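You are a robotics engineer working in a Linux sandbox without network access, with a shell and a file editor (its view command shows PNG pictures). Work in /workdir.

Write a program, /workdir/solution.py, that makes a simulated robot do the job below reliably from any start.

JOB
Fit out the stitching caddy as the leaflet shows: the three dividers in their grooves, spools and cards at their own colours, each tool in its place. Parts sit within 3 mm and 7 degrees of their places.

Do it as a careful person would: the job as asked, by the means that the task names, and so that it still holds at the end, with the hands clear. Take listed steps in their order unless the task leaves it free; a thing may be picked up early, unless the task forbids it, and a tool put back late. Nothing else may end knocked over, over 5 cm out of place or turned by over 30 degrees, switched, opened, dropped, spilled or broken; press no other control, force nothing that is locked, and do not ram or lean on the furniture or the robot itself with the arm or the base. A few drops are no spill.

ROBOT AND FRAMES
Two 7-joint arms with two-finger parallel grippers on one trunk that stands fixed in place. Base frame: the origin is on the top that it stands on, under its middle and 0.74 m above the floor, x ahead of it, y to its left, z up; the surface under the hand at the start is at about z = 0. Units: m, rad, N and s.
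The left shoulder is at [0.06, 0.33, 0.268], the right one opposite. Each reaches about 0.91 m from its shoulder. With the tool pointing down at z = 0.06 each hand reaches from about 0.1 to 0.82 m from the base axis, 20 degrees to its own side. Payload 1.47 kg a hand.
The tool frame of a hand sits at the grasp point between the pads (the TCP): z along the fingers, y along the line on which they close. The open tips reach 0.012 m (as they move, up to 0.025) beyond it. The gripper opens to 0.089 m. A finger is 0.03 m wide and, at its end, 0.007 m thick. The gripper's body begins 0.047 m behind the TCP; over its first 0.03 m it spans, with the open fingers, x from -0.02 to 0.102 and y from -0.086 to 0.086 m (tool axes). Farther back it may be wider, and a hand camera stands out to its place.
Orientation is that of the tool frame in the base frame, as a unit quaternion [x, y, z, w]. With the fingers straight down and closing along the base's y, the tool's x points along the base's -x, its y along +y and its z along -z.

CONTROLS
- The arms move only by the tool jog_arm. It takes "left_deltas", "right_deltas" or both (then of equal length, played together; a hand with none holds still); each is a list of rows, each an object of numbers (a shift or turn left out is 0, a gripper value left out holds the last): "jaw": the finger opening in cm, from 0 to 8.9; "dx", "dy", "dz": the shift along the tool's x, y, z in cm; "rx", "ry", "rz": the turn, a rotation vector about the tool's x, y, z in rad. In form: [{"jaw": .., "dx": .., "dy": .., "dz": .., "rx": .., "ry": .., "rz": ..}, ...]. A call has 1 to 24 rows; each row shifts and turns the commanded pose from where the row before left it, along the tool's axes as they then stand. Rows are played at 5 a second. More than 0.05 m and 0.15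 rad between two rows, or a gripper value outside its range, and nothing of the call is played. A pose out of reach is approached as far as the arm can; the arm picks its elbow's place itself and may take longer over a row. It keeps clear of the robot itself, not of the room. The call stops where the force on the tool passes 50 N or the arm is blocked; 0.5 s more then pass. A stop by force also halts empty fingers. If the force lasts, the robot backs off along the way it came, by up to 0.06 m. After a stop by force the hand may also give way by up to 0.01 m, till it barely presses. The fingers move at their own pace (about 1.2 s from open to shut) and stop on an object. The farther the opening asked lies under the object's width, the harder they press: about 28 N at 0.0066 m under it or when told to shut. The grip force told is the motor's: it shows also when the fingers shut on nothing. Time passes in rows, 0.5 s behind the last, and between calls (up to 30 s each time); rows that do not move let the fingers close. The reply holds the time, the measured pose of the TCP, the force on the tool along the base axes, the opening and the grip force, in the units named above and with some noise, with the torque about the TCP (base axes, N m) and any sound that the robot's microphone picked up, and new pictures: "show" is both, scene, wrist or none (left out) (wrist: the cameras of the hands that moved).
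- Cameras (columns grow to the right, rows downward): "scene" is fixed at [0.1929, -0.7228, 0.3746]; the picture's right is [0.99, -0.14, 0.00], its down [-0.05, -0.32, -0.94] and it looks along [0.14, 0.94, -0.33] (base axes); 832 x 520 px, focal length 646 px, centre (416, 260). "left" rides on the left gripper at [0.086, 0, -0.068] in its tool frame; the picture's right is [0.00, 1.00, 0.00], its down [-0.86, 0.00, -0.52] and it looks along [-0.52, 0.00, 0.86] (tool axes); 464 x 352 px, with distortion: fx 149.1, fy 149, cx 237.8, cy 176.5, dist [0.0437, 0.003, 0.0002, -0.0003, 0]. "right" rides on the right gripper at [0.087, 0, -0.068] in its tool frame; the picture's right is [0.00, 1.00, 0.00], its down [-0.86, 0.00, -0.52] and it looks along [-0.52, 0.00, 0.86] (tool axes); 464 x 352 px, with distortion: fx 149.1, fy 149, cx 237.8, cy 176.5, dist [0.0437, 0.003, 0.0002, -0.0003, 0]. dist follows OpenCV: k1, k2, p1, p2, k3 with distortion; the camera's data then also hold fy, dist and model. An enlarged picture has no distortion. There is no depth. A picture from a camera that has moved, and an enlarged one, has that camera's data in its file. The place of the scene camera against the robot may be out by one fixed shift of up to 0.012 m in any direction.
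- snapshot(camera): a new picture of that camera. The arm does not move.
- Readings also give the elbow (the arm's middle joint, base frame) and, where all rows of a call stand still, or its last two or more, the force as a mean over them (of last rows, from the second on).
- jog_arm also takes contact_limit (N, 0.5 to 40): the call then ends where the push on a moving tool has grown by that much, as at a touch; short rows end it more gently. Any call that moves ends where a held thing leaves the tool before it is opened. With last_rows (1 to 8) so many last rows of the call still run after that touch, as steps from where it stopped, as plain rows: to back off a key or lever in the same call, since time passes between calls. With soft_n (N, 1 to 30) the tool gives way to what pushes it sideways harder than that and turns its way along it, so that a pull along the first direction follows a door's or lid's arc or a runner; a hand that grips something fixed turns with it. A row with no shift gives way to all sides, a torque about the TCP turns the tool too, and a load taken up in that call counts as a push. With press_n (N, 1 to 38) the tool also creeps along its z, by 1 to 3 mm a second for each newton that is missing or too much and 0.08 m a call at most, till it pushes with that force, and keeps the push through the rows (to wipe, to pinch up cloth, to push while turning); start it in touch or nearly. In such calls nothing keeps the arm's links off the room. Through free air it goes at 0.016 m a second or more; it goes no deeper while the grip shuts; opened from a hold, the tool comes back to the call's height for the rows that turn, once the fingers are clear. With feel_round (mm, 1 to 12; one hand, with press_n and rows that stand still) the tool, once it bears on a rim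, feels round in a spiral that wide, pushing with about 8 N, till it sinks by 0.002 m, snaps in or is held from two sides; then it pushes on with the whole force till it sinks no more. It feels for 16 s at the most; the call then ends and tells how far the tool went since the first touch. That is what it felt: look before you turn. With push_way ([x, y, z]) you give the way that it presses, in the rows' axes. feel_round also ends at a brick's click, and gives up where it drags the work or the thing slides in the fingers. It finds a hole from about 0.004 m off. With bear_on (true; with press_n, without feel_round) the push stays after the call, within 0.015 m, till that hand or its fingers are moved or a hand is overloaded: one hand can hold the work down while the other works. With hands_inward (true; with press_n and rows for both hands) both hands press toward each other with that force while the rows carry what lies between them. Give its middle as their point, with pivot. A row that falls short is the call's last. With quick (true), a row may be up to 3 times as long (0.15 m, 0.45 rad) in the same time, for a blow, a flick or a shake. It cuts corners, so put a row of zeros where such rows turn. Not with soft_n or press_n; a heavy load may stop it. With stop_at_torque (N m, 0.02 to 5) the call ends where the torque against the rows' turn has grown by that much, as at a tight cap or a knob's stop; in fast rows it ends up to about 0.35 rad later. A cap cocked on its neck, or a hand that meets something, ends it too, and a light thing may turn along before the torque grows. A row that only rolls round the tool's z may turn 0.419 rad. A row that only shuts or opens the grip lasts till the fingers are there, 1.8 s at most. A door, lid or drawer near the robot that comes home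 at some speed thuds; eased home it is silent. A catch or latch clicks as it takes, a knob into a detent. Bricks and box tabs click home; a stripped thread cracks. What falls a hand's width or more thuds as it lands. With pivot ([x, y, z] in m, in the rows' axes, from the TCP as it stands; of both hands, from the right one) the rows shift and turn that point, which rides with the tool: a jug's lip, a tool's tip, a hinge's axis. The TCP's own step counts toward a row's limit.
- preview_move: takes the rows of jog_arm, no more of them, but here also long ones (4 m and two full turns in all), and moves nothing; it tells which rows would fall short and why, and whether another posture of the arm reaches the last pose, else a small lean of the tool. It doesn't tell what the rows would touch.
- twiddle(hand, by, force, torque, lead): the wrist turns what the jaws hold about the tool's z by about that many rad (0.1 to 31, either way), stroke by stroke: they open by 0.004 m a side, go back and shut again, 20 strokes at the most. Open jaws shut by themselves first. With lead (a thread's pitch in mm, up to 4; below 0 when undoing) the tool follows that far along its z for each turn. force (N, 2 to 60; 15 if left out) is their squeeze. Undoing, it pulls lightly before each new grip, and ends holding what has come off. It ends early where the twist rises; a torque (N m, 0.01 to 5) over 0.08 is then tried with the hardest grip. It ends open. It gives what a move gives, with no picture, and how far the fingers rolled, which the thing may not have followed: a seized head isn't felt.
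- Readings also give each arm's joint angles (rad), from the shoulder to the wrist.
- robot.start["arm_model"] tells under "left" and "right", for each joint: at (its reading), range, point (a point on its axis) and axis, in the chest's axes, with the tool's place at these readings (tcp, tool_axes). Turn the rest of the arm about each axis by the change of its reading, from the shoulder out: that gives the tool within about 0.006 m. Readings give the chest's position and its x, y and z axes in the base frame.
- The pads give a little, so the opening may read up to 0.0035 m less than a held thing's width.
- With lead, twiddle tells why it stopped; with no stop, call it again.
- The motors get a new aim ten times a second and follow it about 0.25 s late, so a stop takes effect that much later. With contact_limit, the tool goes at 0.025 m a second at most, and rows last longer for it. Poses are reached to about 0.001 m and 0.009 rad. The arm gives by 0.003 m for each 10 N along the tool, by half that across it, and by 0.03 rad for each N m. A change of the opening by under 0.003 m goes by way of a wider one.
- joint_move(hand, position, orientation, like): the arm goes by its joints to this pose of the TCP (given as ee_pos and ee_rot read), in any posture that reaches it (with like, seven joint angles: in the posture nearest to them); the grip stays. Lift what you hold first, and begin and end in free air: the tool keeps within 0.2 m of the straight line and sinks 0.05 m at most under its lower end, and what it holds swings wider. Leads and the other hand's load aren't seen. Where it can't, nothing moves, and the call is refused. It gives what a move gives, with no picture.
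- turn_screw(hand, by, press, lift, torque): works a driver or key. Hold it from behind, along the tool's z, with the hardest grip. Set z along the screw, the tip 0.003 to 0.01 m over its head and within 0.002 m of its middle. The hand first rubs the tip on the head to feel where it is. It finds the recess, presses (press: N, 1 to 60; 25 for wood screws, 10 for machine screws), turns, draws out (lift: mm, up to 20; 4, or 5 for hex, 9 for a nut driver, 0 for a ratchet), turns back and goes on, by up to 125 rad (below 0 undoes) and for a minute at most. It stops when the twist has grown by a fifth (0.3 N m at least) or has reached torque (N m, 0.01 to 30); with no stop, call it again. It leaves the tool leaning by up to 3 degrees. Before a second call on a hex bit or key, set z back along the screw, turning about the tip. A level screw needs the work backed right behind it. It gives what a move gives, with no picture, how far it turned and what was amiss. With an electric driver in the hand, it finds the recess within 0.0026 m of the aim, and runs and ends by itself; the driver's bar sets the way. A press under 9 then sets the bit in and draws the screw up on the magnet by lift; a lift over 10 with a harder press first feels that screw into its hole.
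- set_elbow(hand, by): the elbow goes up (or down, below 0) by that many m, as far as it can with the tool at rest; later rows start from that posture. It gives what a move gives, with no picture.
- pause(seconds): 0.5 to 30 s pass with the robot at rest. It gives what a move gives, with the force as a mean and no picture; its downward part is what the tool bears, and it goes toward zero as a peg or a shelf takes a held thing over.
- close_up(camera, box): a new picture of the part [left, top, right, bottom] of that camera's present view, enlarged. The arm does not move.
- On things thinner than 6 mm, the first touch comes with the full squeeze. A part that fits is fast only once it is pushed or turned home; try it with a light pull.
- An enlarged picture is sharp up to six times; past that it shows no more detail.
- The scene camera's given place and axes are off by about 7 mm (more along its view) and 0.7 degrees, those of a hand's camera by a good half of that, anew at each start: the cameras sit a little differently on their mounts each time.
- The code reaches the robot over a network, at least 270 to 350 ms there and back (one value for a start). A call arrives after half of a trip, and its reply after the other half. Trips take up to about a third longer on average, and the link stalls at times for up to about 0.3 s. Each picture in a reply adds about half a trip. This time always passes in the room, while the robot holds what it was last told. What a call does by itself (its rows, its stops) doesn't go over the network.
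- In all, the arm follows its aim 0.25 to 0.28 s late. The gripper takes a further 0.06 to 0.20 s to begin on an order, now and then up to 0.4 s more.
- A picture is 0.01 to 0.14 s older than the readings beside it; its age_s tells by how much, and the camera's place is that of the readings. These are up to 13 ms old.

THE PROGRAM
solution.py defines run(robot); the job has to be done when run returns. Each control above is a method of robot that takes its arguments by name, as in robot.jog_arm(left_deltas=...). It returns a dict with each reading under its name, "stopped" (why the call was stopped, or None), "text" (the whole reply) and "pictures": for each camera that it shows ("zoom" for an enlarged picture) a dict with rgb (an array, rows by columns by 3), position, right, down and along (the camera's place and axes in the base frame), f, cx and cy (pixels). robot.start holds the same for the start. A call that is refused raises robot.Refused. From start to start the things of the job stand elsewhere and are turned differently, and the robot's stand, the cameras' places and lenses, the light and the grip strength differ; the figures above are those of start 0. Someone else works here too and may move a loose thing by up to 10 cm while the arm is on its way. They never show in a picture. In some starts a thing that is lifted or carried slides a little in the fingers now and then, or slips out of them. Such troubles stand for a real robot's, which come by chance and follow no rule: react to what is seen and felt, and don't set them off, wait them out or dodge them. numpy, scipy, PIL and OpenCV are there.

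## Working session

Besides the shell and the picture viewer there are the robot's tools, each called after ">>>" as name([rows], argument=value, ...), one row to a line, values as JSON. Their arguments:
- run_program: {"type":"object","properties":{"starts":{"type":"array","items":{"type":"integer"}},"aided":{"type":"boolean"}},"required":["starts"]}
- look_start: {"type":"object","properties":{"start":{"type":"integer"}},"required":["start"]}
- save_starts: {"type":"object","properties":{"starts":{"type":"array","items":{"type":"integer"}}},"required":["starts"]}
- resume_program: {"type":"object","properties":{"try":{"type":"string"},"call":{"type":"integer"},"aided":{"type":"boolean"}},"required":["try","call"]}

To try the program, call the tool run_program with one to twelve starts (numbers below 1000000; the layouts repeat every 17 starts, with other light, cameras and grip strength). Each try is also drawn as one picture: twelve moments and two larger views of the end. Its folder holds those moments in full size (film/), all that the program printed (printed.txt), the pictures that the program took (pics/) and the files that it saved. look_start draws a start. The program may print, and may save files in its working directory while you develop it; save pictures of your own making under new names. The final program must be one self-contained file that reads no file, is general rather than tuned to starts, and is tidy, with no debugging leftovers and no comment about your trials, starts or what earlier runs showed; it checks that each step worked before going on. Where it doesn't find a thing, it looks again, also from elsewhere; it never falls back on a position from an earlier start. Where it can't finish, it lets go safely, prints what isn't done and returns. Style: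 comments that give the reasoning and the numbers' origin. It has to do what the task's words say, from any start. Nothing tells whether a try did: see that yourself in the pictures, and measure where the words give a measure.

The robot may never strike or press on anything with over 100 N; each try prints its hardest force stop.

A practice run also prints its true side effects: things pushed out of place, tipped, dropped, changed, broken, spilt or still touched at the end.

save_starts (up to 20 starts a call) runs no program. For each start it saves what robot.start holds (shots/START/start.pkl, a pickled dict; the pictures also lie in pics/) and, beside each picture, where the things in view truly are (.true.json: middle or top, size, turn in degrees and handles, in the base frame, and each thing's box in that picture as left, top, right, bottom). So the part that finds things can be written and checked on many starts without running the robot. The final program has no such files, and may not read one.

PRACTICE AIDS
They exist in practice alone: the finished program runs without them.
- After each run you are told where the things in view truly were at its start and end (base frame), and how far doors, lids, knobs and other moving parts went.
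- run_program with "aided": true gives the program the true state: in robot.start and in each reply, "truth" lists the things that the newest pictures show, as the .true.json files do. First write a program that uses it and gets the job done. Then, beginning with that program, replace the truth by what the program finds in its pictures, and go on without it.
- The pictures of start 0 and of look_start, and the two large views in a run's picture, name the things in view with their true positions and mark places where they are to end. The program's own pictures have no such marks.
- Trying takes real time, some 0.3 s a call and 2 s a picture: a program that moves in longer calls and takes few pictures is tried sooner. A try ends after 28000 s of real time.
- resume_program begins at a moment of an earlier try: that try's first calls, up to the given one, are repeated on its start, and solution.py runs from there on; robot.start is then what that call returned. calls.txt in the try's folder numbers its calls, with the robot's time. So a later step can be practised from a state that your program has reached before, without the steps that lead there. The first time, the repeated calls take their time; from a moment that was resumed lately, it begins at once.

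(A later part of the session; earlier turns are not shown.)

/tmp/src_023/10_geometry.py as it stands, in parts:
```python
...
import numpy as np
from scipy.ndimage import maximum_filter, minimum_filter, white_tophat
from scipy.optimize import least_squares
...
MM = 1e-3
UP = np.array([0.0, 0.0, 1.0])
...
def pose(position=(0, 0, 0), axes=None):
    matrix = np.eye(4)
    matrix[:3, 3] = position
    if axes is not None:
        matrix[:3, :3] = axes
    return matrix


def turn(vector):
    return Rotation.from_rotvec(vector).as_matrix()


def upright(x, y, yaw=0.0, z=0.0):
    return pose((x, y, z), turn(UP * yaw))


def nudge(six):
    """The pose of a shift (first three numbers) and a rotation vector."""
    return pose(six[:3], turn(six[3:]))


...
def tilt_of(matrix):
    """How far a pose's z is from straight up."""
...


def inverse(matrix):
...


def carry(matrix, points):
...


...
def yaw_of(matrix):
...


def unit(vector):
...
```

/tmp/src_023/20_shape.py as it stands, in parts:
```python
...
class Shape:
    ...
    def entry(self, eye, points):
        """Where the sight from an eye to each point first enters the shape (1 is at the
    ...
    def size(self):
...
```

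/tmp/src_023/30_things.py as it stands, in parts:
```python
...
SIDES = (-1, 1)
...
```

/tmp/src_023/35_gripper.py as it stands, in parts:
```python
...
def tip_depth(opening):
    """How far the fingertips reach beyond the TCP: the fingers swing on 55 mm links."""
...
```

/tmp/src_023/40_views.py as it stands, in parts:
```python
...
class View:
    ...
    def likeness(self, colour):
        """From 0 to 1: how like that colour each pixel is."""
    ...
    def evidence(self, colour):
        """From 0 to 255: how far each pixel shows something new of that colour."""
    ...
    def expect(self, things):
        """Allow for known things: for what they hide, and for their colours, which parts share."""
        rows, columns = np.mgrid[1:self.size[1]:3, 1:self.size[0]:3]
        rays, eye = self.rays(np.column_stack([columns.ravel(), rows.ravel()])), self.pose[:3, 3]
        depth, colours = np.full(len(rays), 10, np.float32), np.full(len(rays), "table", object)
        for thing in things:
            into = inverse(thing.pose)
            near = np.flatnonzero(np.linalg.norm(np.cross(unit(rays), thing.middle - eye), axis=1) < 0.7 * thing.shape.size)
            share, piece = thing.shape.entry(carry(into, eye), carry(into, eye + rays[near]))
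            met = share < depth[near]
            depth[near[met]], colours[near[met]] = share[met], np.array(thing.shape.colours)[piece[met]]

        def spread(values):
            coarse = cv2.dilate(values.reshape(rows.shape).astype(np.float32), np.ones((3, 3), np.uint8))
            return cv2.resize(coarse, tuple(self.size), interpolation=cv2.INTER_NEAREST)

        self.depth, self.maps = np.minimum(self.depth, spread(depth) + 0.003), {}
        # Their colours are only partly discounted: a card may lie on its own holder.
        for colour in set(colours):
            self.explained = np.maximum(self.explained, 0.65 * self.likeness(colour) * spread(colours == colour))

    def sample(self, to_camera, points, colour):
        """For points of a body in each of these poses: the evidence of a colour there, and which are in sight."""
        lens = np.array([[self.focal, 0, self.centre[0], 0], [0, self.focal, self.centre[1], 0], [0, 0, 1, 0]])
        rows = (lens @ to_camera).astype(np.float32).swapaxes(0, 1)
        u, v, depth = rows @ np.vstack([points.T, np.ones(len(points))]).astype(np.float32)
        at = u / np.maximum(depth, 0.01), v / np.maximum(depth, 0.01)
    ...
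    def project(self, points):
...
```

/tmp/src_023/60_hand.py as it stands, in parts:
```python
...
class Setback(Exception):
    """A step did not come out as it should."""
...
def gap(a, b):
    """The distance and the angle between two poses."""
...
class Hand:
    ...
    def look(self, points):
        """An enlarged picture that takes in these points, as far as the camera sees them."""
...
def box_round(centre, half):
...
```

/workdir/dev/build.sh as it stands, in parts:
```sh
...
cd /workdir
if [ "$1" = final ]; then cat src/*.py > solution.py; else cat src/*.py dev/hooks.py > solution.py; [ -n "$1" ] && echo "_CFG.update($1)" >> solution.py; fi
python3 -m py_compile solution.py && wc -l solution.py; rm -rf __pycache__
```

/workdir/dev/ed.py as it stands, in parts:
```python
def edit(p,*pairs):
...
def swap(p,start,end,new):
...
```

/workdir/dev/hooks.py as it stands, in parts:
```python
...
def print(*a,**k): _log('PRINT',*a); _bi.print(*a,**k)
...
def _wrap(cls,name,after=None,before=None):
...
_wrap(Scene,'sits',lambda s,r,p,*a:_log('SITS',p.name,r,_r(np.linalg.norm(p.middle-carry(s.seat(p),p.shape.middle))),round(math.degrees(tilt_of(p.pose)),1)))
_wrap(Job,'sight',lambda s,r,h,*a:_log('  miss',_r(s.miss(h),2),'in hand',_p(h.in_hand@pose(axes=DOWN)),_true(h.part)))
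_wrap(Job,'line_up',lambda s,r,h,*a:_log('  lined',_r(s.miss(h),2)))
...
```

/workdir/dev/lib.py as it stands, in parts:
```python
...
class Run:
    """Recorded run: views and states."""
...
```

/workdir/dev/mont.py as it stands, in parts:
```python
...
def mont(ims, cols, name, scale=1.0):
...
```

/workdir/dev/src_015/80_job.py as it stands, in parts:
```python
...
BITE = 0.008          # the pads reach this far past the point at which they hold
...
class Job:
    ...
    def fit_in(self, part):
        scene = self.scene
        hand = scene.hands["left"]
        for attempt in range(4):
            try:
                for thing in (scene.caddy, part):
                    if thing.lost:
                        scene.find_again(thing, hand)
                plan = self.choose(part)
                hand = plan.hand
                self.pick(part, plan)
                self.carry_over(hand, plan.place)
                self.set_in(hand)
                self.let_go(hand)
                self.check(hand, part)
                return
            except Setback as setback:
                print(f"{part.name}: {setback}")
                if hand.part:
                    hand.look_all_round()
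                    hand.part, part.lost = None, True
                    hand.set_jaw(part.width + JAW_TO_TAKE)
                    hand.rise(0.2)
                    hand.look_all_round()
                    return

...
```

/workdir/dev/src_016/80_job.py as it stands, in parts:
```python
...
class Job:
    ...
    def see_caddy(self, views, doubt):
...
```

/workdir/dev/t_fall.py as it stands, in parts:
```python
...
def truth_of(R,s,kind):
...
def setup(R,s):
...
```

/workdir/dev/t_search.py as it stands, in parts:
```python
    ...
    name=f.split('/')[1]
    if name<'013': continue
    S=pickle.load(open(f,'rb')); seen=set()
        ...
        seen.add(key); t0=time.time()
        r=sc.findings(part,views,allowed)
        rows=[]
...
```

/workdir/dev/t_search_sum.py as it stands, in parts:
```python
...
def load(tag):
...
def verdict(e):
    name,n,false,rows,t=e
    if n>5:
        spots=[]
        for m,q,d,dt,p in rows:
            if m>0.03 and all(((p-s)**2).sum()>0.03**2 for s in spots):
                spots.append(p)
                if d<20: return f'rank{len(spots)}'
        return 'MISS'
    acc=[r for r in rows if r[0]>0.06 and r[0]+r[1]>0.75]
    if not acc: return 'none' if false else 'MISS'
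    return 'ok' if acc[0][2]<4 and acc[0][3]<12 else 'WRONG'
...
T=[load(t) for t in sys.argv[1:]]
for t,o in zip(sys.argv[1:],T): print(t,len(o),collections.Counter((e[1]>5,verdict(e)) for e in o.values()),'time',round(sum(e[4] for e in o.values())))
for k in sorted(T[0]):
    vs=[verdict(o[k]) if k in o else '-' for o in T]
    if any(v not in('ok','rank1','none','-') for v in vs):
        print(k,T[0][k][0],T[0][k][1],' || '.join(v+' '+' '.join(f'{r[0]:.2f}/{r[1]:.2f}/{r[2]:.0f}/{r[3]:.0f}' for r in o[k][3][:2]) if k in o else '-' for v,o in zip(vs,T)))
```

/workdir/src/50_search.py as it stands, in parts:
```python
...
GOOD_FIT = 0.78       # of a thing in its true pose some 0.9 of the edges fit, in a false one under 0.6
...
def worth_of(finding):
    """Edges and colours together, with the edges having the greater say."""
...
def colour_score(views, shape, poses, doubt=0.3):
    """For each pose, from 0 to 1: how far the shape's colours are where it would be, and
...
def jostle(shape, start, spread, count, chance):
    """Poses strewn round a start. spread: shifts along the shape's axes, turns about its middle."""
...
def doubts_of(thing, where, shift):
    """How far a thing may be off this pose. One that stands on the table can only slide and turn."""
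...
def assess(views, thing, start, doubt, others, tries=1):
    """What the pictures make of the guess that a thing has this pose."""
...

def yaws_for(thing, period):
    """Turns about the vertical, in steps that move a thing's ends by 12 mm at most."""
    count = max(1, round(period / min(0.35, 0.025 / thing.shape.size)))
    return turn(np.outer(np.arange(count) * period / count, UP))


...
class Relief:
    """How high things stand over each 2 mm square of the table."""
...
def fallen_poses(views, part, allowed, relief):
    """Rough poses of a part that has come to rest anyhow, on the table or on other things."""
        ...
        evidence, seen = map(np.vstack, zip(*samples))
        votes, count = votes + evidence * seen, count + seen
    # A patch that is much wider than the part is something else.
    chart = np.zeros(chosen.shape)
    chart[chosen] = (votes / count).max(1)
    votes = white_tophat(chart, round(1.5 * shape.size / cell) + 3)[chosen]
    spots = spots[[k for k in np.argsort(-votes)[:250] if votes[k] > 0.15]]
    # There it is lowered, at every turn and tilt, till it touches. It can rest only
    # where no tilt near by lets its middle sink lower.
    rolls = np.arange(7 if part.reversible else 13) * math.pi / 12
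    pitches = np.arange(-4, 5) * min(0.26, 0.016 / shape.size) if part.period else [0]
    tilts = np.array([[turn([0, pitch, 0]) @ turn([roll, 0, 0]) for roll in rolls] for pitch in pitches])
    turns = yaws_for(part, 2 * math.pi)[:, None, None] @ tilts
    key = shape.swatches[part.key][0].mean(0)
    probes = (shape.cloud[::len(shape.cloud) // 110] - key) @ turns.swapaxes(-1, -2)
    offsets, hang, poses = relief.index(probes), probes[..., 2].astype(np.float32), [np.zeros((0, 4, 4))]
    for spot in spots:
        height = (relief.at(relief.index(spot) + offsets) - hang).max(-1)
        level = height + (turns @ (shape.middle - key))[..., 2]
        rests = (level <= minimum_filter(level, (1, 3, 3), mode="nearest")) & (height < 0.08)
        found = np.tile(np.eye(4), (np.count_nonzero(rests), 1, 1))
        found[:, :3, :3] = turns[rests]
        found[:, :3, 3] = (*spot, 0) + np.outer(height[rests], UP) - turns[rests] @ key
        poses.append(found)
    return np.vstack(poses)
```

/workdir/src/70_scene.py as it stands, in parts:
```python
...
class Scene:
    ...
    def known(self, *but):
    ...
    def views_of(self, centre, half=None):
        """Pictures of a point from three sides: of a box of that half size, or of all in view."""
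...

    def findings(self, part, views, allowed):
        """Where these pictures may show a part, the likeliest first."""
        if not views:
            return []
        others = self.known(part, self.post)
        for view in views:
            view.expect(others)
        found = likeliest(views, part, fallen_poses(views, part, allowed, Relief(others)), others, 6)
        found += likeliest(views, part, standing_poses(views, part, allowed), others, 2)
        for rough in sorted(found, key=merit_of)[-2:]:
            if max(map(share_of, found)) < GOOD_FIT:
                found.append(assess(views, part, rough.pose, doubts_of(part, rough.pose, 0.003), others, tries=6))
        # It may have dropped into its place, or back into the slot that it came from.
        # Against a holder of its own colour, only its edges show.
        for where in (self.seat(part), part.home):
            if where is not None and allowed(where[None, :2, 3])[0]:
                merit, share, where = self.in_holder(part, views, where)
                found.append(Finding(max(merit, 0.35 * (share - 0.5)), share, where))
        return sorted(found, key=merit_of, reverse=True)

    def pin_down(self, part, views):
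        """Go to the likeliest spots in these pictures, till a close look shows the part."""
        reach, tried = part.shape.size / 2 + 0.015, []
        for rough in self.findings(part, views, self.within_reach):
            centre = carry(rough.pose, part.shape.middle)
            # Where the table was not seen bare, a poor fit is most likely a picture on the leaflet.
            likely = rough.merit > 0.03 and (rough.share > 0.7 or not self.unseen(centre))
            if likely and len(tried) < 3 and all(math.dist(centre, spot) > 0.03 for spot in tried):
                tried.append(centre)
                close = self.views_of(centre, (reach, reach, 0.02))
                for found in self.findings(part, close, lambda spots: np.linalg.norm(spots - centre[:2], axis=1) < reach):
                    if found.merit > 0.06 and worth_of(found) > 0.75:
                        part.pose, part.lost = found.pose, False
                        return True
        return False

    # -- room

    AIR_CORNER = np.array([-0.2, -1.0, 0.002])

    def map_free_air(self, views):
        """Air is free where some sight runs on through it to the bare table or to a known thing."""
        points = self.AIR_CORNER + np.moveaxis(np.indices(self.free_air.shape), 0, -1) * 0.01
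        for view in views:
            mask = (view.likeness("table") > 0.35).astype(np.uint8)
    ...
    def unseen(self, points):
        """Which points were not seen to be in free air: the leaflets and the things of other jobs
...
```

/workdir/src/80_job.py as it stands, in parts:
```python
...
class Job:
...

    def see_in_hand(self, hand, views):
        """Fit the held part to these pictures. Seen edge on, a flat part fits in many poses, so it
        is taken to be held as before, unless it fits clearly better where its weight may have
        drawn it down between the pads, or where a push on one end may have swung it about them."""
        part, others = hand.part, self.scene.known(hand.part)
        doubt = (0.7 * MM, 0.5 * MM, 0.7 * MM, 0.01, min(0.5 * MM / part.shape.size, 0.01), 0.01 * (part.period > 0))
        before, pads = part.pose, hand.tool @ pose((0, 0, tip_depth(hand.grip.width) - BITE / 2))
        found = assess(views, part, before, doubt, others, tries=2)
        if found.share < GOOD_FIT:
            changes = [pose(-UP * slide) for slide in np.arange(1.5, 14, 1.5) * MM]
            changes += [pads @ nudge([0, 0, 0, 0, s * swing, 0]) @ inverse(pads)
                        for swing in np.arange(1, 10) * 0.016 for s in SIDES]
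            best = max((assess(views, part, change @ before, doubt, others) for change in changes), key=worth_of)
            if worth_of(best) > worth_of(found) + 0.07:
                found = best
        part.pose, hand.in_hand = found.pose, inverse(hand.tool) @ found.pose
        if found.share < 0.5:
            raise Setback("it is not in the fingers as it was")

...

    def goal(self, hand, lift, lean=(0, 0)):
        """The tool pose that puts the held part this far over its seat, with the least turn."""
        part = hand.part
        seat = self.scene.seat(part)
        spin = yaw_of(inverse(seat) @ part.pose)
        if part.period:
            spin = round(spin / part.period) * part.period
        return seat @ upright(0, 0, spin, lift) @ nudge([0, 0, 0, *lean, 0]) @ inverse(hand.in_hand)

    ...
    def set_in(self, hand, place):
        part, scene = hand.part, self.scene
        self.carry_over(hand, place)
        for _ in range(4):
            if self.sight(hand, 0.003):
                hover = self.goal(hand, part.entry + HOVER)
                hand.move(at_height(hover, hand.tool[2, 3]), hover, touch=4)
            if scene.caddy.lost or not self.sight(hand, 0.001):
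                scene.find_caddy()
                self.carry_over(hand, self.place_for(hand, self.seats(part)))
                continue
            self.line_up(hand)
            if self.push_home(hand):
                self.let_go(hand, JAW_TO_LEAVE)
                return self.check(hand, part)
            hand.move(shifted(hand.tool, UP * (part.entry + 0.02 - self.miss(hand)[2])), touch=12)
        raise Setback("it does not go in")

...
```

View /workdir/dev/a.png

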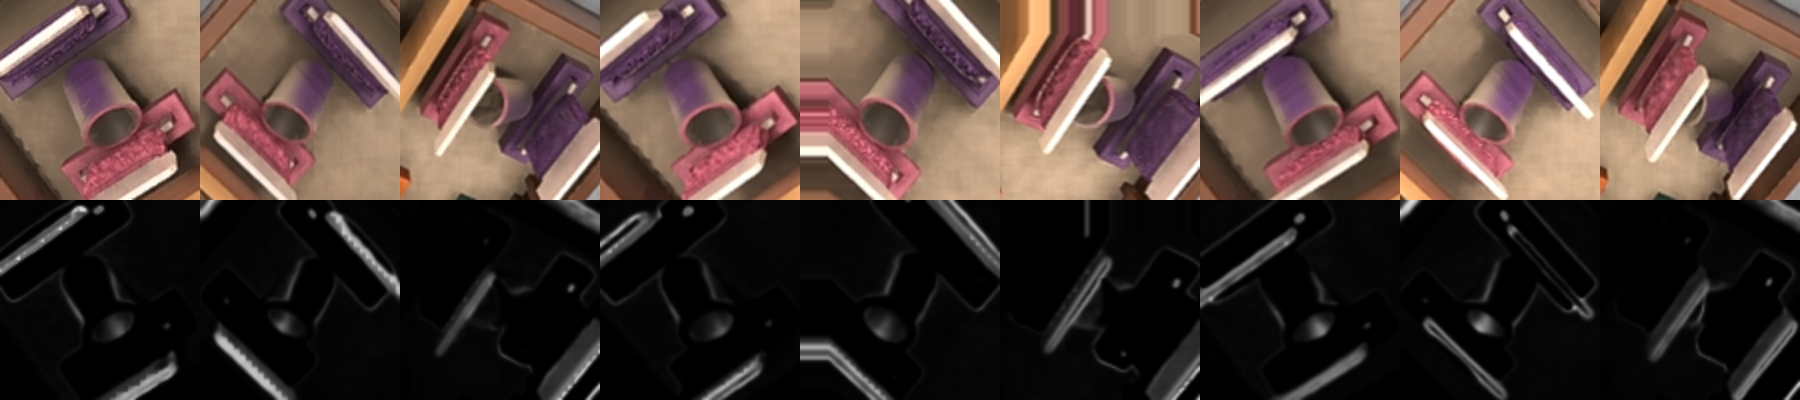

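```bash
cd /workdir; cat /tmp/ih0.txt /tmp/ih1.txt | cut -c1-220 | tail -n +8; cat > /tmp/v.py <<'E'
import sys; sys.path.insert(0,'/workdir/dev')
from t_fall import *
def maps(v,things):
    rows, columns = np.mgrid[1:v.size[1]:3, 1:v.size[0]:3]
    rays, eye = v.rays(np.column_stack([columns.ravel(), rows.ravel()])), v.pose[:3, 3]
    depth, colours = np.full(len(rays), 10, np.float32), np.full(len(rays), "table", object)
    for thing in things:
        into = inverse(thing.pose)
        near = np.flatnonzero(np.linalg.norm(np.cross(unit(rays), thing.middle - eye), axis=1) < 0.7 * thing.shape.size)
        share, piece = thing.shape.entry(carry(into, eye), carry(into, eye + rays[near]))
        met = share < depth[near]
        depth[near[met]], colours[near[met]] = share[met], np.array(thing.shape.colours)[piece[met]]
    def spread(values):
        coarse = cv2.dilate(values.reshape(rows.shape).astype(np.float32), np.ones((3, 3), np.uint8))
        return cv2.resize(coarse, tuple(v.size), interpolation=cv2.INTER_NEAREST)
    felt=(1-spread(colours!='felt'))*(v.depth>0)
    t=v.tone; med=np.median(t[felt>0],0)
    hue=np.linalg.norm((t-med)[...,:2],axis=2)
    lap=np.abs(t-cv2.GaussianBlur(t,(0,0),2.5)).sum(2)
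    return felt*np.clip((hue-0.08)/0.15,0,1),felt*np.clip((lap-0.02)/0.06,0,1)
ims=[]
for run,ks in (('022_start8',(8,)),):
    R=Run(run); S=pickle.load(open(f'runs/{run}/searches.pkl','rb'))
    for k in ks:
        s=S[k]; job,sc,part,views=setup(R,s); t=truth_of(R,s,part.name)[0]; c=np.array(t['centre'])
        for v in views:
            px,ins=v.project(c)
            if ins:
                a,b=maps(v,sc.known(part,sc.post))
                ims+=[v.rgb,np.dstack([(a*255).astype(np.uint8)]*3),np.dstack([(b*255).astype(np.uint8)]*3)]
mont(ims,3,'dev/a.png',1.2)
E
python3 /tmp/v.py
```

```text
022_start11 50 green spool tilt 0 | kept 0.75/0.09 off [-2.3 -0.4 -0.7] t0.6 | old = | new 0.78/0.14 off [-2.2  0.2 -1.1] t3.8
022_start11 70 red spool tilt 0 | kept 0.75/0.27 off [-2.2  0.7 -0.5] t0.4 | old 0.81/0.29 off [-2.3  0.7 -0.4] t2.6 | new 0.81/0.29 off [-2.3  0.7 -0.4] t2.6
022_start8 92 orange card tilt 1 | kept 0.35/0.10 off [ 0.9  0.3 -6.1] t0.4 | old 0.75/0.32 off [ 0.2  0.4 -1.2] t0.6 | new 0.75/0.32 off [ 0.2  0.4 -1.2] t0.6
023_start15 40 blue spool tilt 0 | kept 0.69/0.24 off [1.5 1.7 0.3] t0.4 | old 0.75/0.29 off [ 1.3  1.2 -0. ] t3.8 | new 0.75/0.29 off [ 1.3  1.2 -0. ] t3.8
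023_start15 48 green spool tilt 0 | kept 0.72/0.34 off [-0.2 -0.2 -0.7] t0.5 | old 0.80/0.36 off [-0.2 -0.1 -0.7] t3.0 | new 0.80/0.36 off [-0.2 -0.1 -0.7] t3.0
```

View /workdir/dev/a.png

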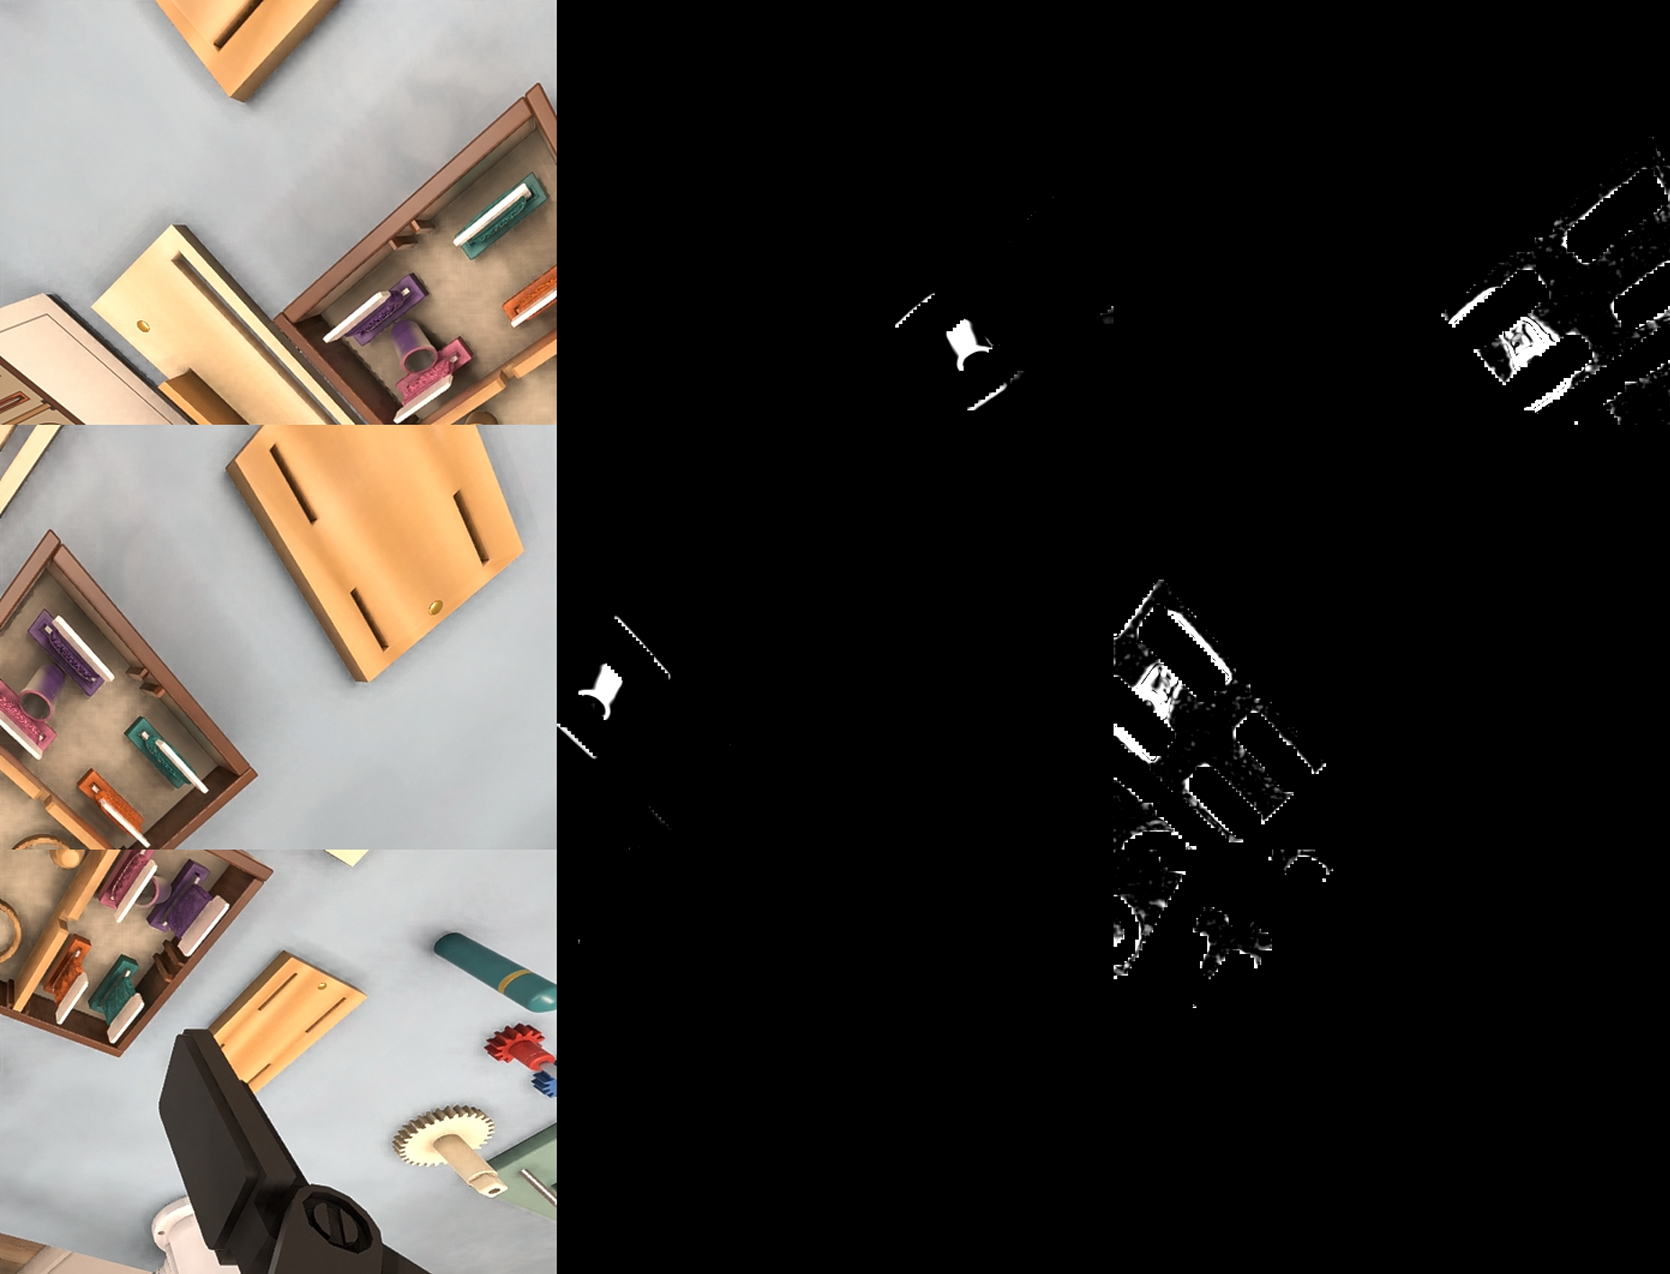

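```bash
cd /workdir; cat /tmp/ih0.txt /tmp/ih1.txt | cut -c1-220 | tail -n +13; python3 - <<'E'
import sys; sys.path.insert(0,'/workdir/dev')
from ed import *
swap('src/80_job.py','    def see_in_hand(','    def goal(','''    def see_in_hand(self, hand, views, pushed):
        """Fit the held part to these pictures. Seen edge on, a flat part fits in many poses, so it
        is taken to be held as before, unless it fits clearly better where its weight may have
        drawn it down between the pads, or where a push on one end may have swung it about them."""
        part, others = hand.part, self.scene.known(hand.part)
        doubt = (0.7 * MM, 0.5 * MM, 0.7 * MM, 0.01, min(0.5 * MM / part.shape.size, 0.01), 0.01 * (part.period > 0))
        pads = hand.tool @ pose((0, 0, tip_depth(hand.grip.width) - BITE / 2))
        found = assess(views, part, part.pose, doubt, others, tries=2)
        if found.share < GOOD_FIT:
            changes = [pose(-UP * slide) for slide in np.arange(1.5, 14, 1.5) * MM]
            changes += [pads @ nudge([0, 0, 0, 0, s * swing, 0]) @ inverse(pads)
                        for swing in np.arange(1, 10) * 0.016 for s in SIDES if pushed]
            trials = [assess(views, part, change @ part.pose, doubt, others) for change in changes]
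            found = max((trial for trial in trials if trial.share > found.share + 0.05), key=worth_of, default=found)
        part.pose, hand.in_hand = found.pose, inverse(hand.tool) @ found.pose
        if found.share < 0.5:
            raise Setback("it is not in the fingers as it was")

    def sight(self, hand, doubt, pushed):
        """See the held part and the caddy in the same pictures, so that the camera's errors cancel.
        False if the caddy is not there."""
        part, seat = hand.part, self.scene.seat(hand.part)
        views = [hand.look(np.vstack([part.cloud, carry(seat, part.shape.cloud), box_round(seat[:3, 3], (0.04, 0.04, 0))]))]
        if part.shape.size > 0.1:
            views += [hand.look(box_round(carry(part.pose, [s * part.shape.size / 2, 0, 0.008]), 0.02)) for s in SIDES]
        if not self.scene.see_caddy(views, doubt):
            return False
        self.see_in_hand(hand, views, pushed)
        return True

''')
edit('src/80_job.py',('''        for _ in range(4):
            if self.sight(hand, 0.003):''','''        for attempt in range(4):
            if self.sight(hand, 0.003, pushed=attempt > 0):'''),('not self.sight(hand, 0.001):','not self.sight(hand, 0.001, pushed=attempt > 0):'))
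edit('dev/hooks.py',("_wrap(Job,'sight',lambda s,r,h,*a:","_wrap(Job,'sight',lambda s,r,h,*a,**k:"))
edit('src/40_views.py',('''self.likeness(colour) * spread(colours == colour))
''','''self.likeness(colour) * spread(colours == colour))
        # The thimble mirrors what is round it. On the felt it shows only as a patch that is not smooth.
        blur = self.focal / 140    # some 1.5 mm
        rough = np.abs(self.tone - cv2.GaussianBlur(self.tone, (0, 0), blur)).sum(2) * (1 - spread(colours != "felt"))
        rough = cv2.GaussianBlur(np.interp(rough, (0.02, 0.08), (0, 255)).astype(np.uint8), (0, 0), blur / 2)
        self.maps["steel"] = np.maximum(self.evidence("steel"), grey_opening(rough, round(3 * blur)))
'''))
edit('src/10_geometry.py',('import maximum_filter,','import grey_opening, maximum_filter,'))
edit('src/50_search.py',('''    # where no tilt near by lets its middle sink lower.
''','''    # upright, or where no tilt near by lets its middle sink lower.
'''),('''        rests = (level <= minimum_filter(level, (1, 3, 3), mode="nearest")) & (height < 0.08)
''','''        rests = ((level <= minimum_filter(level, (1, 3, 3), mode="nearest")) | (turns[..., 2, 2] > 0.999)) & (height < 0.08)
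'''))
E
python3 dev/t_fall.py 022_start8 6,8,28; cp dev/a.png dev/b.png;  python3 dev/t_fall.py 022_start6 16,17,19,20,21,24
```

```text
023_start15 40 blue spool tilt 0 | kept 0.69/0.24 off [1.5 1.7 0.3] t0.4 | old 0.75/0.29 off [ 1.3  1.2 -0. ] t3.8 | new 0.75/0.29 off [ 1.3  1.2 -0. ] t3.8
023_start15 48 green spool tilt 0 | kept 0.72/0.34 off [-0.2 -0.2 -0.7] t0.5 | old 0.80/0.36 off [-0.2 -0.1 -0.7] t3.0 | new 0.80/0.36 off [-0.2 -0.1 -0.7] t3.0
023_start15 58 yellow spool tilt 1 | kept 0.55/0.19 off [0.9 2.  0.4] t0.7 | old = | new 0.60/0.22 off [0.9 1.5 0.3] t2.6
023_start15 88 orange card tilt 0 | kept 0.65/0.20 off [-0.1  0.  -3.9] t0.4 | old 0.76/0.24 off [ 1.8 -0.1 -4. ] t7.5 | new 0.74/0.34 off [ 0.4 -0.1  0.2] t0.4
023_start15 96 orange card tilt 8 | kept 0.67/0.21 off [ 3.3  0.3 -3.3] t1.1 | old 0.72/0.24 off [ 1.6  0.4 -3. ] t4.0 | new 0.72/0.24 off [ 1.6  0.4 -3. ] t4.0
023_start15 100 orange card tilt 4 | kept 0.72/0.23 off [ 0.9 -0.3 -2.2] t1.6 | old 0.81/0.35 off [-0.6 -0.2 -2. ] t3.6 | new 0.81/0.35 off [-0.6 -0.2 -2. ] t3.6
022_start8 6 554 thimble 12 8s 0.29/0.70 [362, -485, 11] t0 (off 456.5 t131) | 0.26/0.75 [362, -483, 11] t0 (off 454.2 t131) | 0.26/0.64 [362, -480, 11] t175 (off 451.1 t131)
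022_start8 8 588 thimble 12 11s 0.20/0.53 [354, -28, 18] t116 (off 2.9 t131) | 0.20/0.52 [353, -28, 18] t116 (off 3.0 t131) | 0.19/0.46 [354, -27, 14] t86 (off 5.9 t131)
022_start8 28 1077 thimble 12 8s 0.28/0.64 [365, -466, 15] t169 (off 435.6 t128) | 0.23/0.63 [362, -469, 15] t168 (off 439.0 t128) | 0.22/0.53 [353, -488, 11] t0 (off 457.7 t128)
022_start6 16 883 handle divider 16 18s 0.12/0.30 [371, 425, 38] t163 (off 49.4 t0) | 0.09/0.23 [368, 427, 41] t159 (off 51.6 t0) | 0.07/0.27 [98, 818, 38] t0 (off 524.8 t0)
022_start6 17 894 handle divider 3 15s 0.07/0.43 [386, 305, 38] t0 (off 73.3 t0) | 0.07/0.39 [386, 307, 38] t0 (off 71.3 t0) | 0.06/0.26 [355, 350, 16] t69 (off 50.2 t0)
022_start6 19 924 handle divider 12 18s 0.16/0.53 [541, 304, 14] t86 (off 176.6 t0) | 0.11/0.42 [540, 299, 13] t87 (off 178.1 t0) | 0.11/0.44 [388, 419, 38] t0 (off 42.5 t0)
022_start6 20 935 handle divider 3 18s 0.11/0.55 [380, 379, 38] t0 (off 9.1 t0) | 0.10/0.53 [380, 377, 38] t0 (off 9.1 t0) | 0.06/0.23 [352, 372, 20] t65 (off 41.6 t0)
022_start6 21 946 handle divider 3 15s 0.11/0.42 [358, 372, 9] t77 (off 45.8 t0) | 0.11/0.40 [381, 445, 38] t0 (off 67.4 t0) | 0.11/0.43 [382, 445, 38] t0 (off 67.4 t0)
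022_start6 24 1001 handle divider 3 15s 0.14/0.53 [382, 414, 38] t0 (off 36.8 t0) | 0.14/0.53 [382, 414, 38] t0 (off 36.8 t0) | 0.12/0.41 [358, 403, 8] t83 (off 52.9 t0)
```

```bash
cd /workdir; cat > /tmp/v.py <<'E'
import sys; sys.path.insert(0,'/workdir/dev')
from t_fall import *
R=Run('022_start6'); S=pickle.load(open(f'runs/022_start6/searches.pkl','rb')); ims=[]
for k in (19,20,21):
    job,sc,part,views=setup(R,S[k]); others=sc.known(part,sc.post)
    for v in views: v.expect(others)
    P=upright(0.3835,0.378,math.radians(-89),0.0088)
    f=assess(views,part,P,doubts_of(part,P,0.002),others,tries=2); print(k,'true',f.merit,f.share,carry(f.pose,part.shape.middle))
    print(' along',[round(float(colour_score(views,part.shape,(f.pose@pose((d,0,0)))[None])[0]),2) for d in np.arange(-0.06,0.061,0.01)])
    print(' across',[round(float(colour_score(views,part.shape,(f.pose@pose((0,d,0)))[None])[0]),2) for d in np.arange(-0.01,0.0101,0.002)])
    c=np.array([0.383,0.378]); al=lambda sp:np.linalg.norm(sp-c,axis=1)<0.127
    Q=fallen_poses(views,part,al,Relief(others)); m=Q[:,:3,:3]@part.shape.middle+Q[:,:3,3]; up=(Q[:,2,2]>0.99)
    d=np.linalg.norm(m-carry(f.pose,part.shape.middle),axis=1)+np.abs(Q[:,:3,1]@f.pose[:3,0])*0.1+~up; j=d.argmin(); print(' nearest',len(Q),m[j],math.degrees(yaw_of(Q[j])),colour_score(views,part.shape,Q[j:j+1]), np.sort(colour_score(views,part.shape,Q[::3]))[::-1][[0,10,100]])
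    if k!=19: ims+=[np.hstack([v.rgb,np.dstack([v.evidence('oak')]*3)]) for v in views]
mont(ims,2,'dev/a.png',1)
R=Run('022_start8'); S=pickle.load(open(f'runs/022_start8/searches.pkl','rb'))
job,sc,part,views=setup(R,S[8]); others=sc.known(part,sc.post)
for v in views: v.expect(others)
res=[]
for yaw in np.arange(24)*math.pi/12:
    P=pose(axes=turn(UP*yaw)@turn([math.radians(131),0,0])); P[:3,3]=np.array([0.3555,-0.029,0.019])-P[:3,:3]@part.shape.middle
    f=assess(views,part,P,doubts_of(part,P,0.002),others,tries=2); res.append((round(f.share,2),round(float(f.merit),2),round(math.degrees(yaw)),round(math.degrees(tilt_of(f.pose)))))
print(sorted(res)[::-1][:5])
E
python3 /tmp/v.py
```

```text
19 true 0.1239686281592491 0.8094881900351532 [0.38286404 0.37749102 0.04692164]
 along [0.13, 0.07, 0.1, 0.07, 0.07, 0.12, 0.15, 0.12, 0.11, 0.07, 0.08, 0.1, 0.09]
 across [0.09, 0.09, 0.09, 0.14, 0.15, 0.15, 0.14, 0.1, 0.05, -0.0, -0.03]
 nearest 47237 [0.38569951 0.37995356 0.04655   ] 89.99999999999999 [0.20274378] [0.24813325 0.2131631  0.16861804]
20 true 0.2730969897369384 0.8957783612890464 [0.38299178 0.37784563 0.04672678]
 along [0.11, 0.15, 0.17, 0.16, 0.17, 0.22, 0.3, 0.26, 0.25, 0.25, 0.22, 0.22, 0.21]
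 across [-0.07, -0.02, 0.05, 0.15, 0.27, 0.3, 0.24, 0.14, 0.06, 0.03, 0.03]
 nearest 49873 [0.38569951 0.37995356 0.04655   ] 89.99999999999999 [0.21644892] [0.27001768 0.21315042 0.170685  ]
21 true 0.20638412926028396 0.8755282005197748 [0.38290445 0.37778642 0.04714742]
 along [0.15, 0.18, 0.19, 0.19, 0.17, 0.21, 0.24, 0.22, 0.22, 0.19, 0.19, 0.18, 0.18]
 across [-0.09, -0.09, -0.02, 0.09, 0.23, 0.24, 0.18, 0.09, 0.02, -0.01, 0.01]
 nearest 49444 [0.38569951 0.37995356 0.04655   ] 89.99999999999999 [0.12290077] [0.21695582 0.20633215 0.15403043]
[(0.89, 0.14, 15, 128), (0.88, 0.14, 0, 127), (0.85, 0.13, 345, 127), (0.69, 0.09, 30, 128), (0.59, 0.08, 60, 129)]
```

View /workdir/dev/a.png

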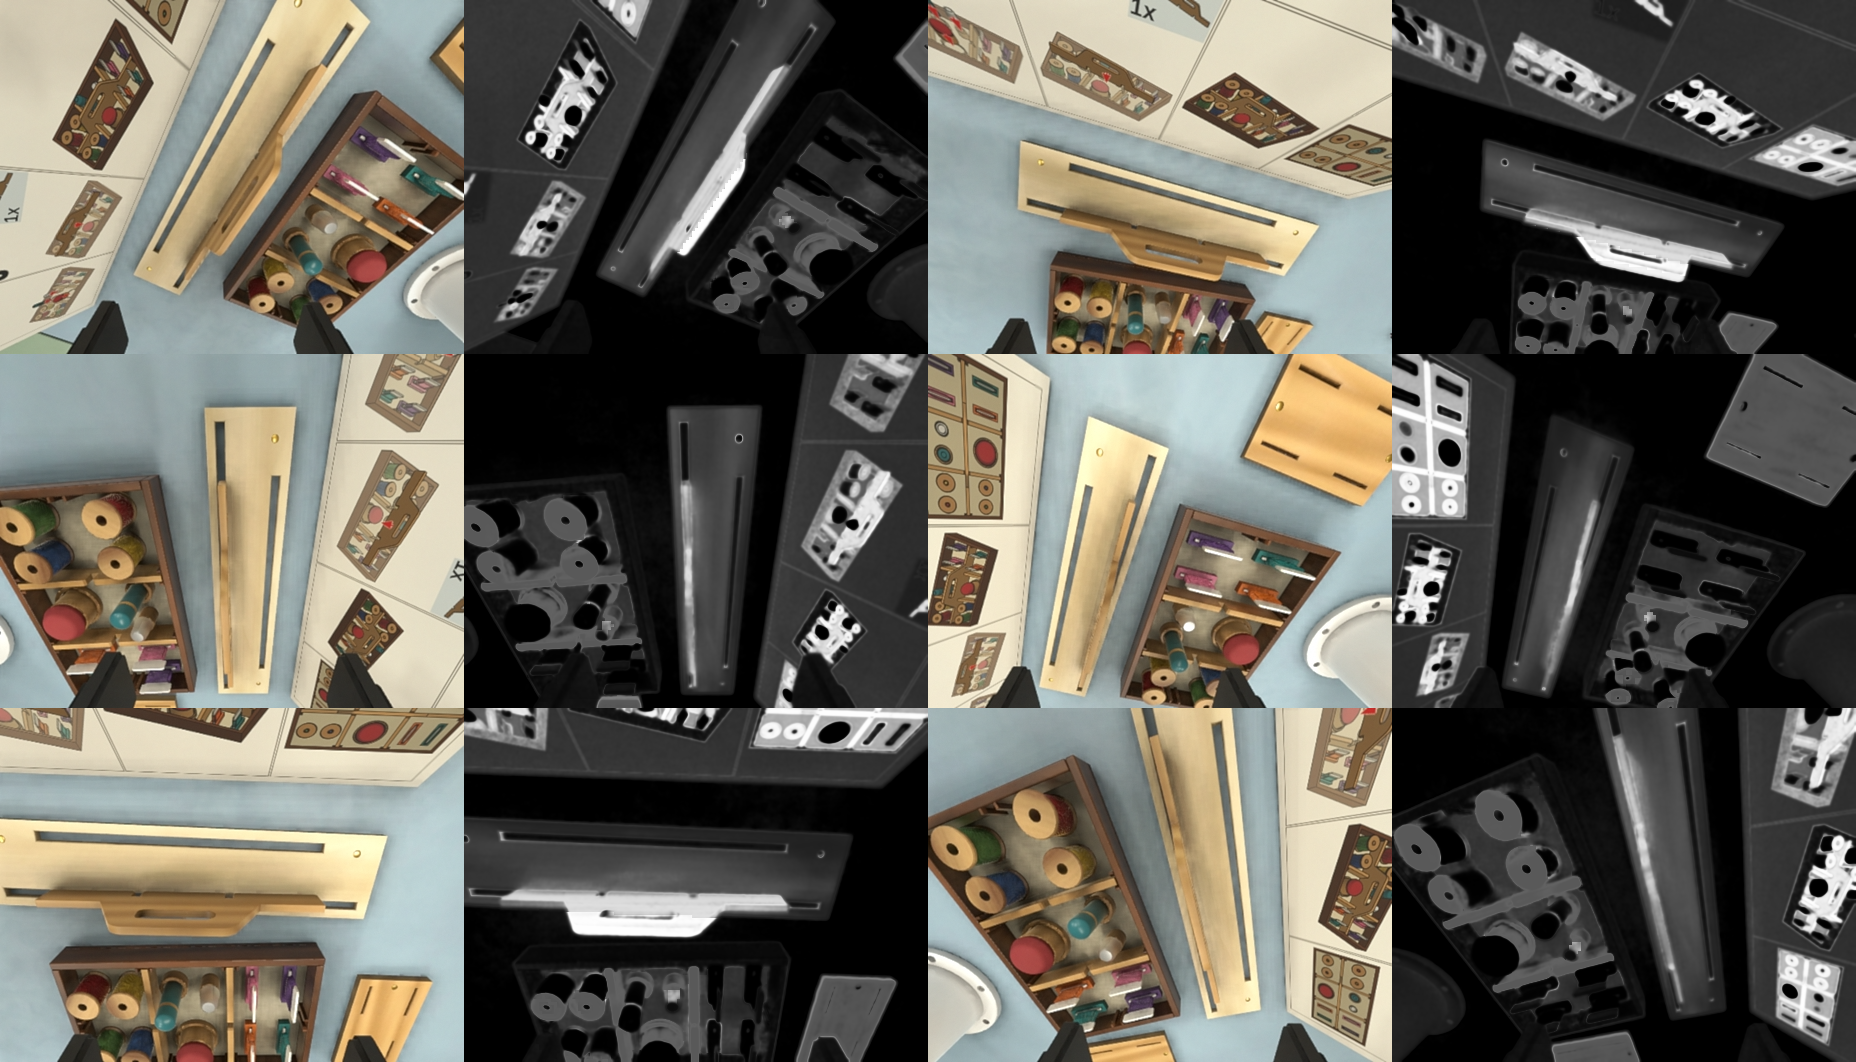

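```bash
cd /workdir; python3 - <<'E'
import sys; sys.path.insert(0,'/workdir/dev')
from ed import *
edit('src/50_search.py',('''def yaws_for(''','''def persevere(views, thing, found, others):
    """Where the colours mislead, the edges have to tell: vary the best guesses, a few of their six
    numbers at a time, till one fits well."""
    chance, extent = np.random.default_rng(0), np.ptp(thing.shape.corners, axis=0)
    spread = np.concatenate([np.maximum(extent / 10, 0.003), 0.01 / np.maximum(extent[[1, 2, 0]], extent[[2, 0, 1]])])
    for _ in range(150):
        found = sorted(found, key=worth_of, reverse=True)
        if not found or found[0].share > GOOD_FIT:
            break
        parent = found[min(chance.geometric(0.35), len(found)) - 1]
        guess = jostle(thing.shape, parent.pose, spread * (chance.random(6) < 0.4), 1, chance)[0]
        trial = assess(views, thing, guess, doubts_of(thing, guess, 0.003), others)
        # A guess that has not gone far takes its parent's place, so that the guesses stay varied.
        if np.less(gap(trial.pose, parent.pose), (0.004, spread[3:].max() / 2)).all():
            found = [other for other in found if other is not parent] + [max(parent, trial, key=worth_of)]
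        else:
            found.append(trial)
    return found


def yaws_for('''))
swap('src/70_scene.py','''        for rough in sorted(found, key=merit_of)[-2:]:''','''        # It may have dropped into its place''','''        found = persevere(views, part, found, others)
''')
edit('src/70_scene.py',('return sorted(found, key=merit_of, reverse=True)','return sorted(found, key=lambda finding: finding.merit * finding.share ** 2, reverse=True)'))
E
(python3 dev/t_fall.py 022_start8 6,7,8,12,13,15,28 > /tmp/a.txt &) ;  python3 dev/t_fall.py 022_start6 16,17,18,19,20,21,24; cat /tmp/a.txt
```

```text
022_start6 16 883 handle divider 16 74s 0.08/0.50 [504, 502, 42] t3 (off 172.5 t0) | 0.08/0.50 [504, 502, 42] t3 (off 172.4 t0) | 0.07/0.52 [503, 483, 41] t3 (off 159.1 t0)
022_start6 17 894 handle divider 3 50s 0.23/0.88 [383, 378, 46] t0 (off 1.3 t0) | 0.07/0.45 [385, 323, 36] t1 (off 55.5 t0) | 0.07/0.44 [384, 332, 36] t1 (off 47.4 t0)
022_start6 18 905 handle divider 3 57s 0.27/0.92 [383, 378, 46] t0 (off 1.4 t0) | 0.12/0.65 [384, 379, 46] t7 (off 0.8 t0) | 0.06/0.46 [381, 379, 46] t12 (off 3.3 t0)
022_start6 19 924 handle divider 12 65s 0.14/0.57 [543, 304, 20] t79 (off 177.3 t0) | 0.13/0.58 [547, 306, 18] t84 (off 180.1 t0) | 0.13/0.55 [547, 306, 18] t79 (off 180.5 t0)
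022_start6 20 935 handle divider 3 14s 0.27/0.89 [383, 378, 47] t0 (off 1.2 t0) | 0.10/0.53 [380, 377, 38] t0 (off 9.1 t0) | 0.07/0.26 [354, 372, 24] t76 (off 38.0 t0)
022_start6 21 946 handle divider 3 62s 0.13/0.55 [382, 428, 47] t1 (off 49.9 t0) | 0.10/0.56 [383, 408, 48] t1 (off 30.5 t0) | 0.10/0.55 [383, 390, 50] t4 (off 12.9 t0)
022_start6 24 1001 handle divider 3 48s 0.25/0.97 [383, 378, 46] t0 (off 1.5 t0) | 0.15/0.64 [382, 409, 46] t1 (off 30.8 t0) | 0.15/0.61 [382, 410, 46] t1 (off 31.9 t0)
022_start8 6 554 thimble 12 12s 0.29/0.82 [362, -484, 11] t6 (off 455.4 t131) | 0.21/0.75 [363, -484, 11] t0 (off 455.0 t131) | 0.20/0.68 [362, -484, 11] t0 (off 455.5 t131)
022_start8 7 567 thimble 3 30s 0.04/0.26 [365, -506, 11] t17 (off 477.0 t131) | 0.03/0.25 [364, -508, 12] t21 (off 479.1 t131) | 0.03/0.23 [365, -506, 12] t20 (off 477.3 t131)
022_start8 8 588 thimble 12 38s 0.20/0.83 [356, -29, 19] t126 (off 0.6 t131) | 0.22/0.68 [358, -29, 16] t85 (off 3.6 t131) | 0.21/0.66 [358, -29, 16] t82 (off 3.9 t131)
022_start8 12 648 thimble 3 25s 0.03/0.26 [363, -3, 51] t173 (off 41.6 t131) | 0.01/0.31 [358, 5, 52] t113 (off 47.9 t131) | 0.01/0.31 [359, 4, 48] t89 (off 43.9 t131)
022_start8 13 659 thimble 3 6s 0.08/0.57 [376, 10, 43] t40 (off 49.5 t131) | 0.05/0.53 [376, 9, 44] t24 (off 49.6 t131) | 0.04/0.52 [376, 5, 41] t98 (off 44.6 t131)
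022_start8 15 693 thimble 3 21s 0.08/0.37 [539, -463, 14] t155 (off 471.3 t131) | 0.08/0.33 [537, -478, 11] t0 (off 484.2 t131) | 0.06/0.35 [539, -466, 14] t153 (off 473.7 t131)
022_start8 28 1077 thimble 12 8s 0.24/0.79 [362, -486, 10] t7 (off 456.3 t128) | 0.26/0.63 [362, -485, 11] t0 (off 455.1 t128) | 0.17/0.76 [362, -484, 11] t9 (off 453.9 t128)
```

```bash
cd /workdir; python3 - <<'E'
import sys; sys.path.insert(0,'/workdir/dev')
from ed import *
edit('src/50_search.py',('def persevere(views, thing, found, others):','def persevere(views, thing, found, others, rounds):'),('for _ in range(150):','for _ in range(rounds):'))
edit('src/70_scene.py',('return sorted(found, key=lambda finding: finding.merit * finding.share ** 2, reverse=True)','return sorted(found, key=merit_of, reverse=True)'),
 ('found = persevere(views, part, found, others)','found = persevere(views, part, found, others, patience)'),
 ('def findings(self, part, views, allowed):','def findings(self, part, views, allowed, patience):'))
swap('src/70_scene.py','    def pin_down(','    # -- room','''    def pin_down(self, part, views):
        """Go to the likeliest spots in these pictures, till a close look shows the part."""
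        tried = []
        for rough in self.findings(part, views, self.within_reach, patience=12):
            centre = carry(rough.pose, part.shape.middle)
            # Where the table was not seen bare, a poor fit is most likely a thing of another job.
            likely = rough.merit > 0.03 and (rough.share > 0.7 or not self.unseen(centre))
            if likely and len(tried) < 3 and all(math.dist(centre, spot) > 0.03 for spot in tried):
                tried.append(centre)
                if self.look_closely(part, centre):
                    return True
        return False

    def look_closely(self, part, centre):
        reach = part.shape.size / 2 + 0.015
        found = self.findings(part, self.views_of(centre, (reach, reach, 0.02)),
                              lambda spots: np.linalg.norm(spots - centre[:2], axis=1) < reach, patience=200)
        if found := [finding for finding in found if finding.merit > 0.06 and worth_of(finding) > 0.75]:
            part.pose, part.lost = max(found, key=worth_of).pose, False
        return not part.lost

''')
edit('dev/t_search.py',('r=sc.findings(part,views,allowed)','r=sc.findings(part,views,allowed,12 if len(views)>5 else 200)'),("if name<'013': continue","if name<'016': continue"))
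edit('dev/t_fall.py',('r=sc.findings(part,views,allowed)','r=sc.findings(part,views,allowed,12 if len(views)>5 else 200)'))
edit('dev/t_search_sum.py',("acc=[r for r in rows if r[0]>0.06 and r[0]+r[1]>0.75]","acc=sorted([r for r in rows if r[0]>0.06 and r[0]+r[1]>0.75],key=lambda r:-r[0]-r[1])"),("for k in sorted(T[0]):","for k in sorted(T[-1]):"),("print(k,T[0][k][0],T[0][k][1]","print(k,T[-1][k][0],T[-1][k][1]"))
E
grep -n "lost" src/70_scene.py | sed -n 1,40p; (python3 dev/t_search.py b 0 2 > /tmp/s0.txt 2>&1 &); (python3 dev/t_search.py b 1 2 > /tmp/s1.txt 2>&1 &)
```

```text
27:        self.post.pose, self.post.lost = np.eye(4), False
34:        return [thing for thing in things if not thing.lost and thing not in but]
100:        near_caddy = self.caddy.lost or np.linalg.norm(spots - self.caddy.pose[:2, 3], axis=1) < 0.55
108:            thing.pose, thing.lost = found.pose, found.merit < least
109:        return not thing.lost
143:            leaflet.pose, leaflet.lost = pose(grid.reshape(-1, 3)[match.argmax()]), False
161:            part.pose, part.lost = where, False
195:        caddy.lost = lock_on(views, caddy, doubts_of(caddy, before, doubt), self.known(caddy)) < 0.55
196:        if caddy.lost:
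199:        return not caddy.lost
224:        part.lost = not part.seated
280:            part.pose, part.lost = max(found, key=worth_of).pose, False
281:        return not part.lost
```

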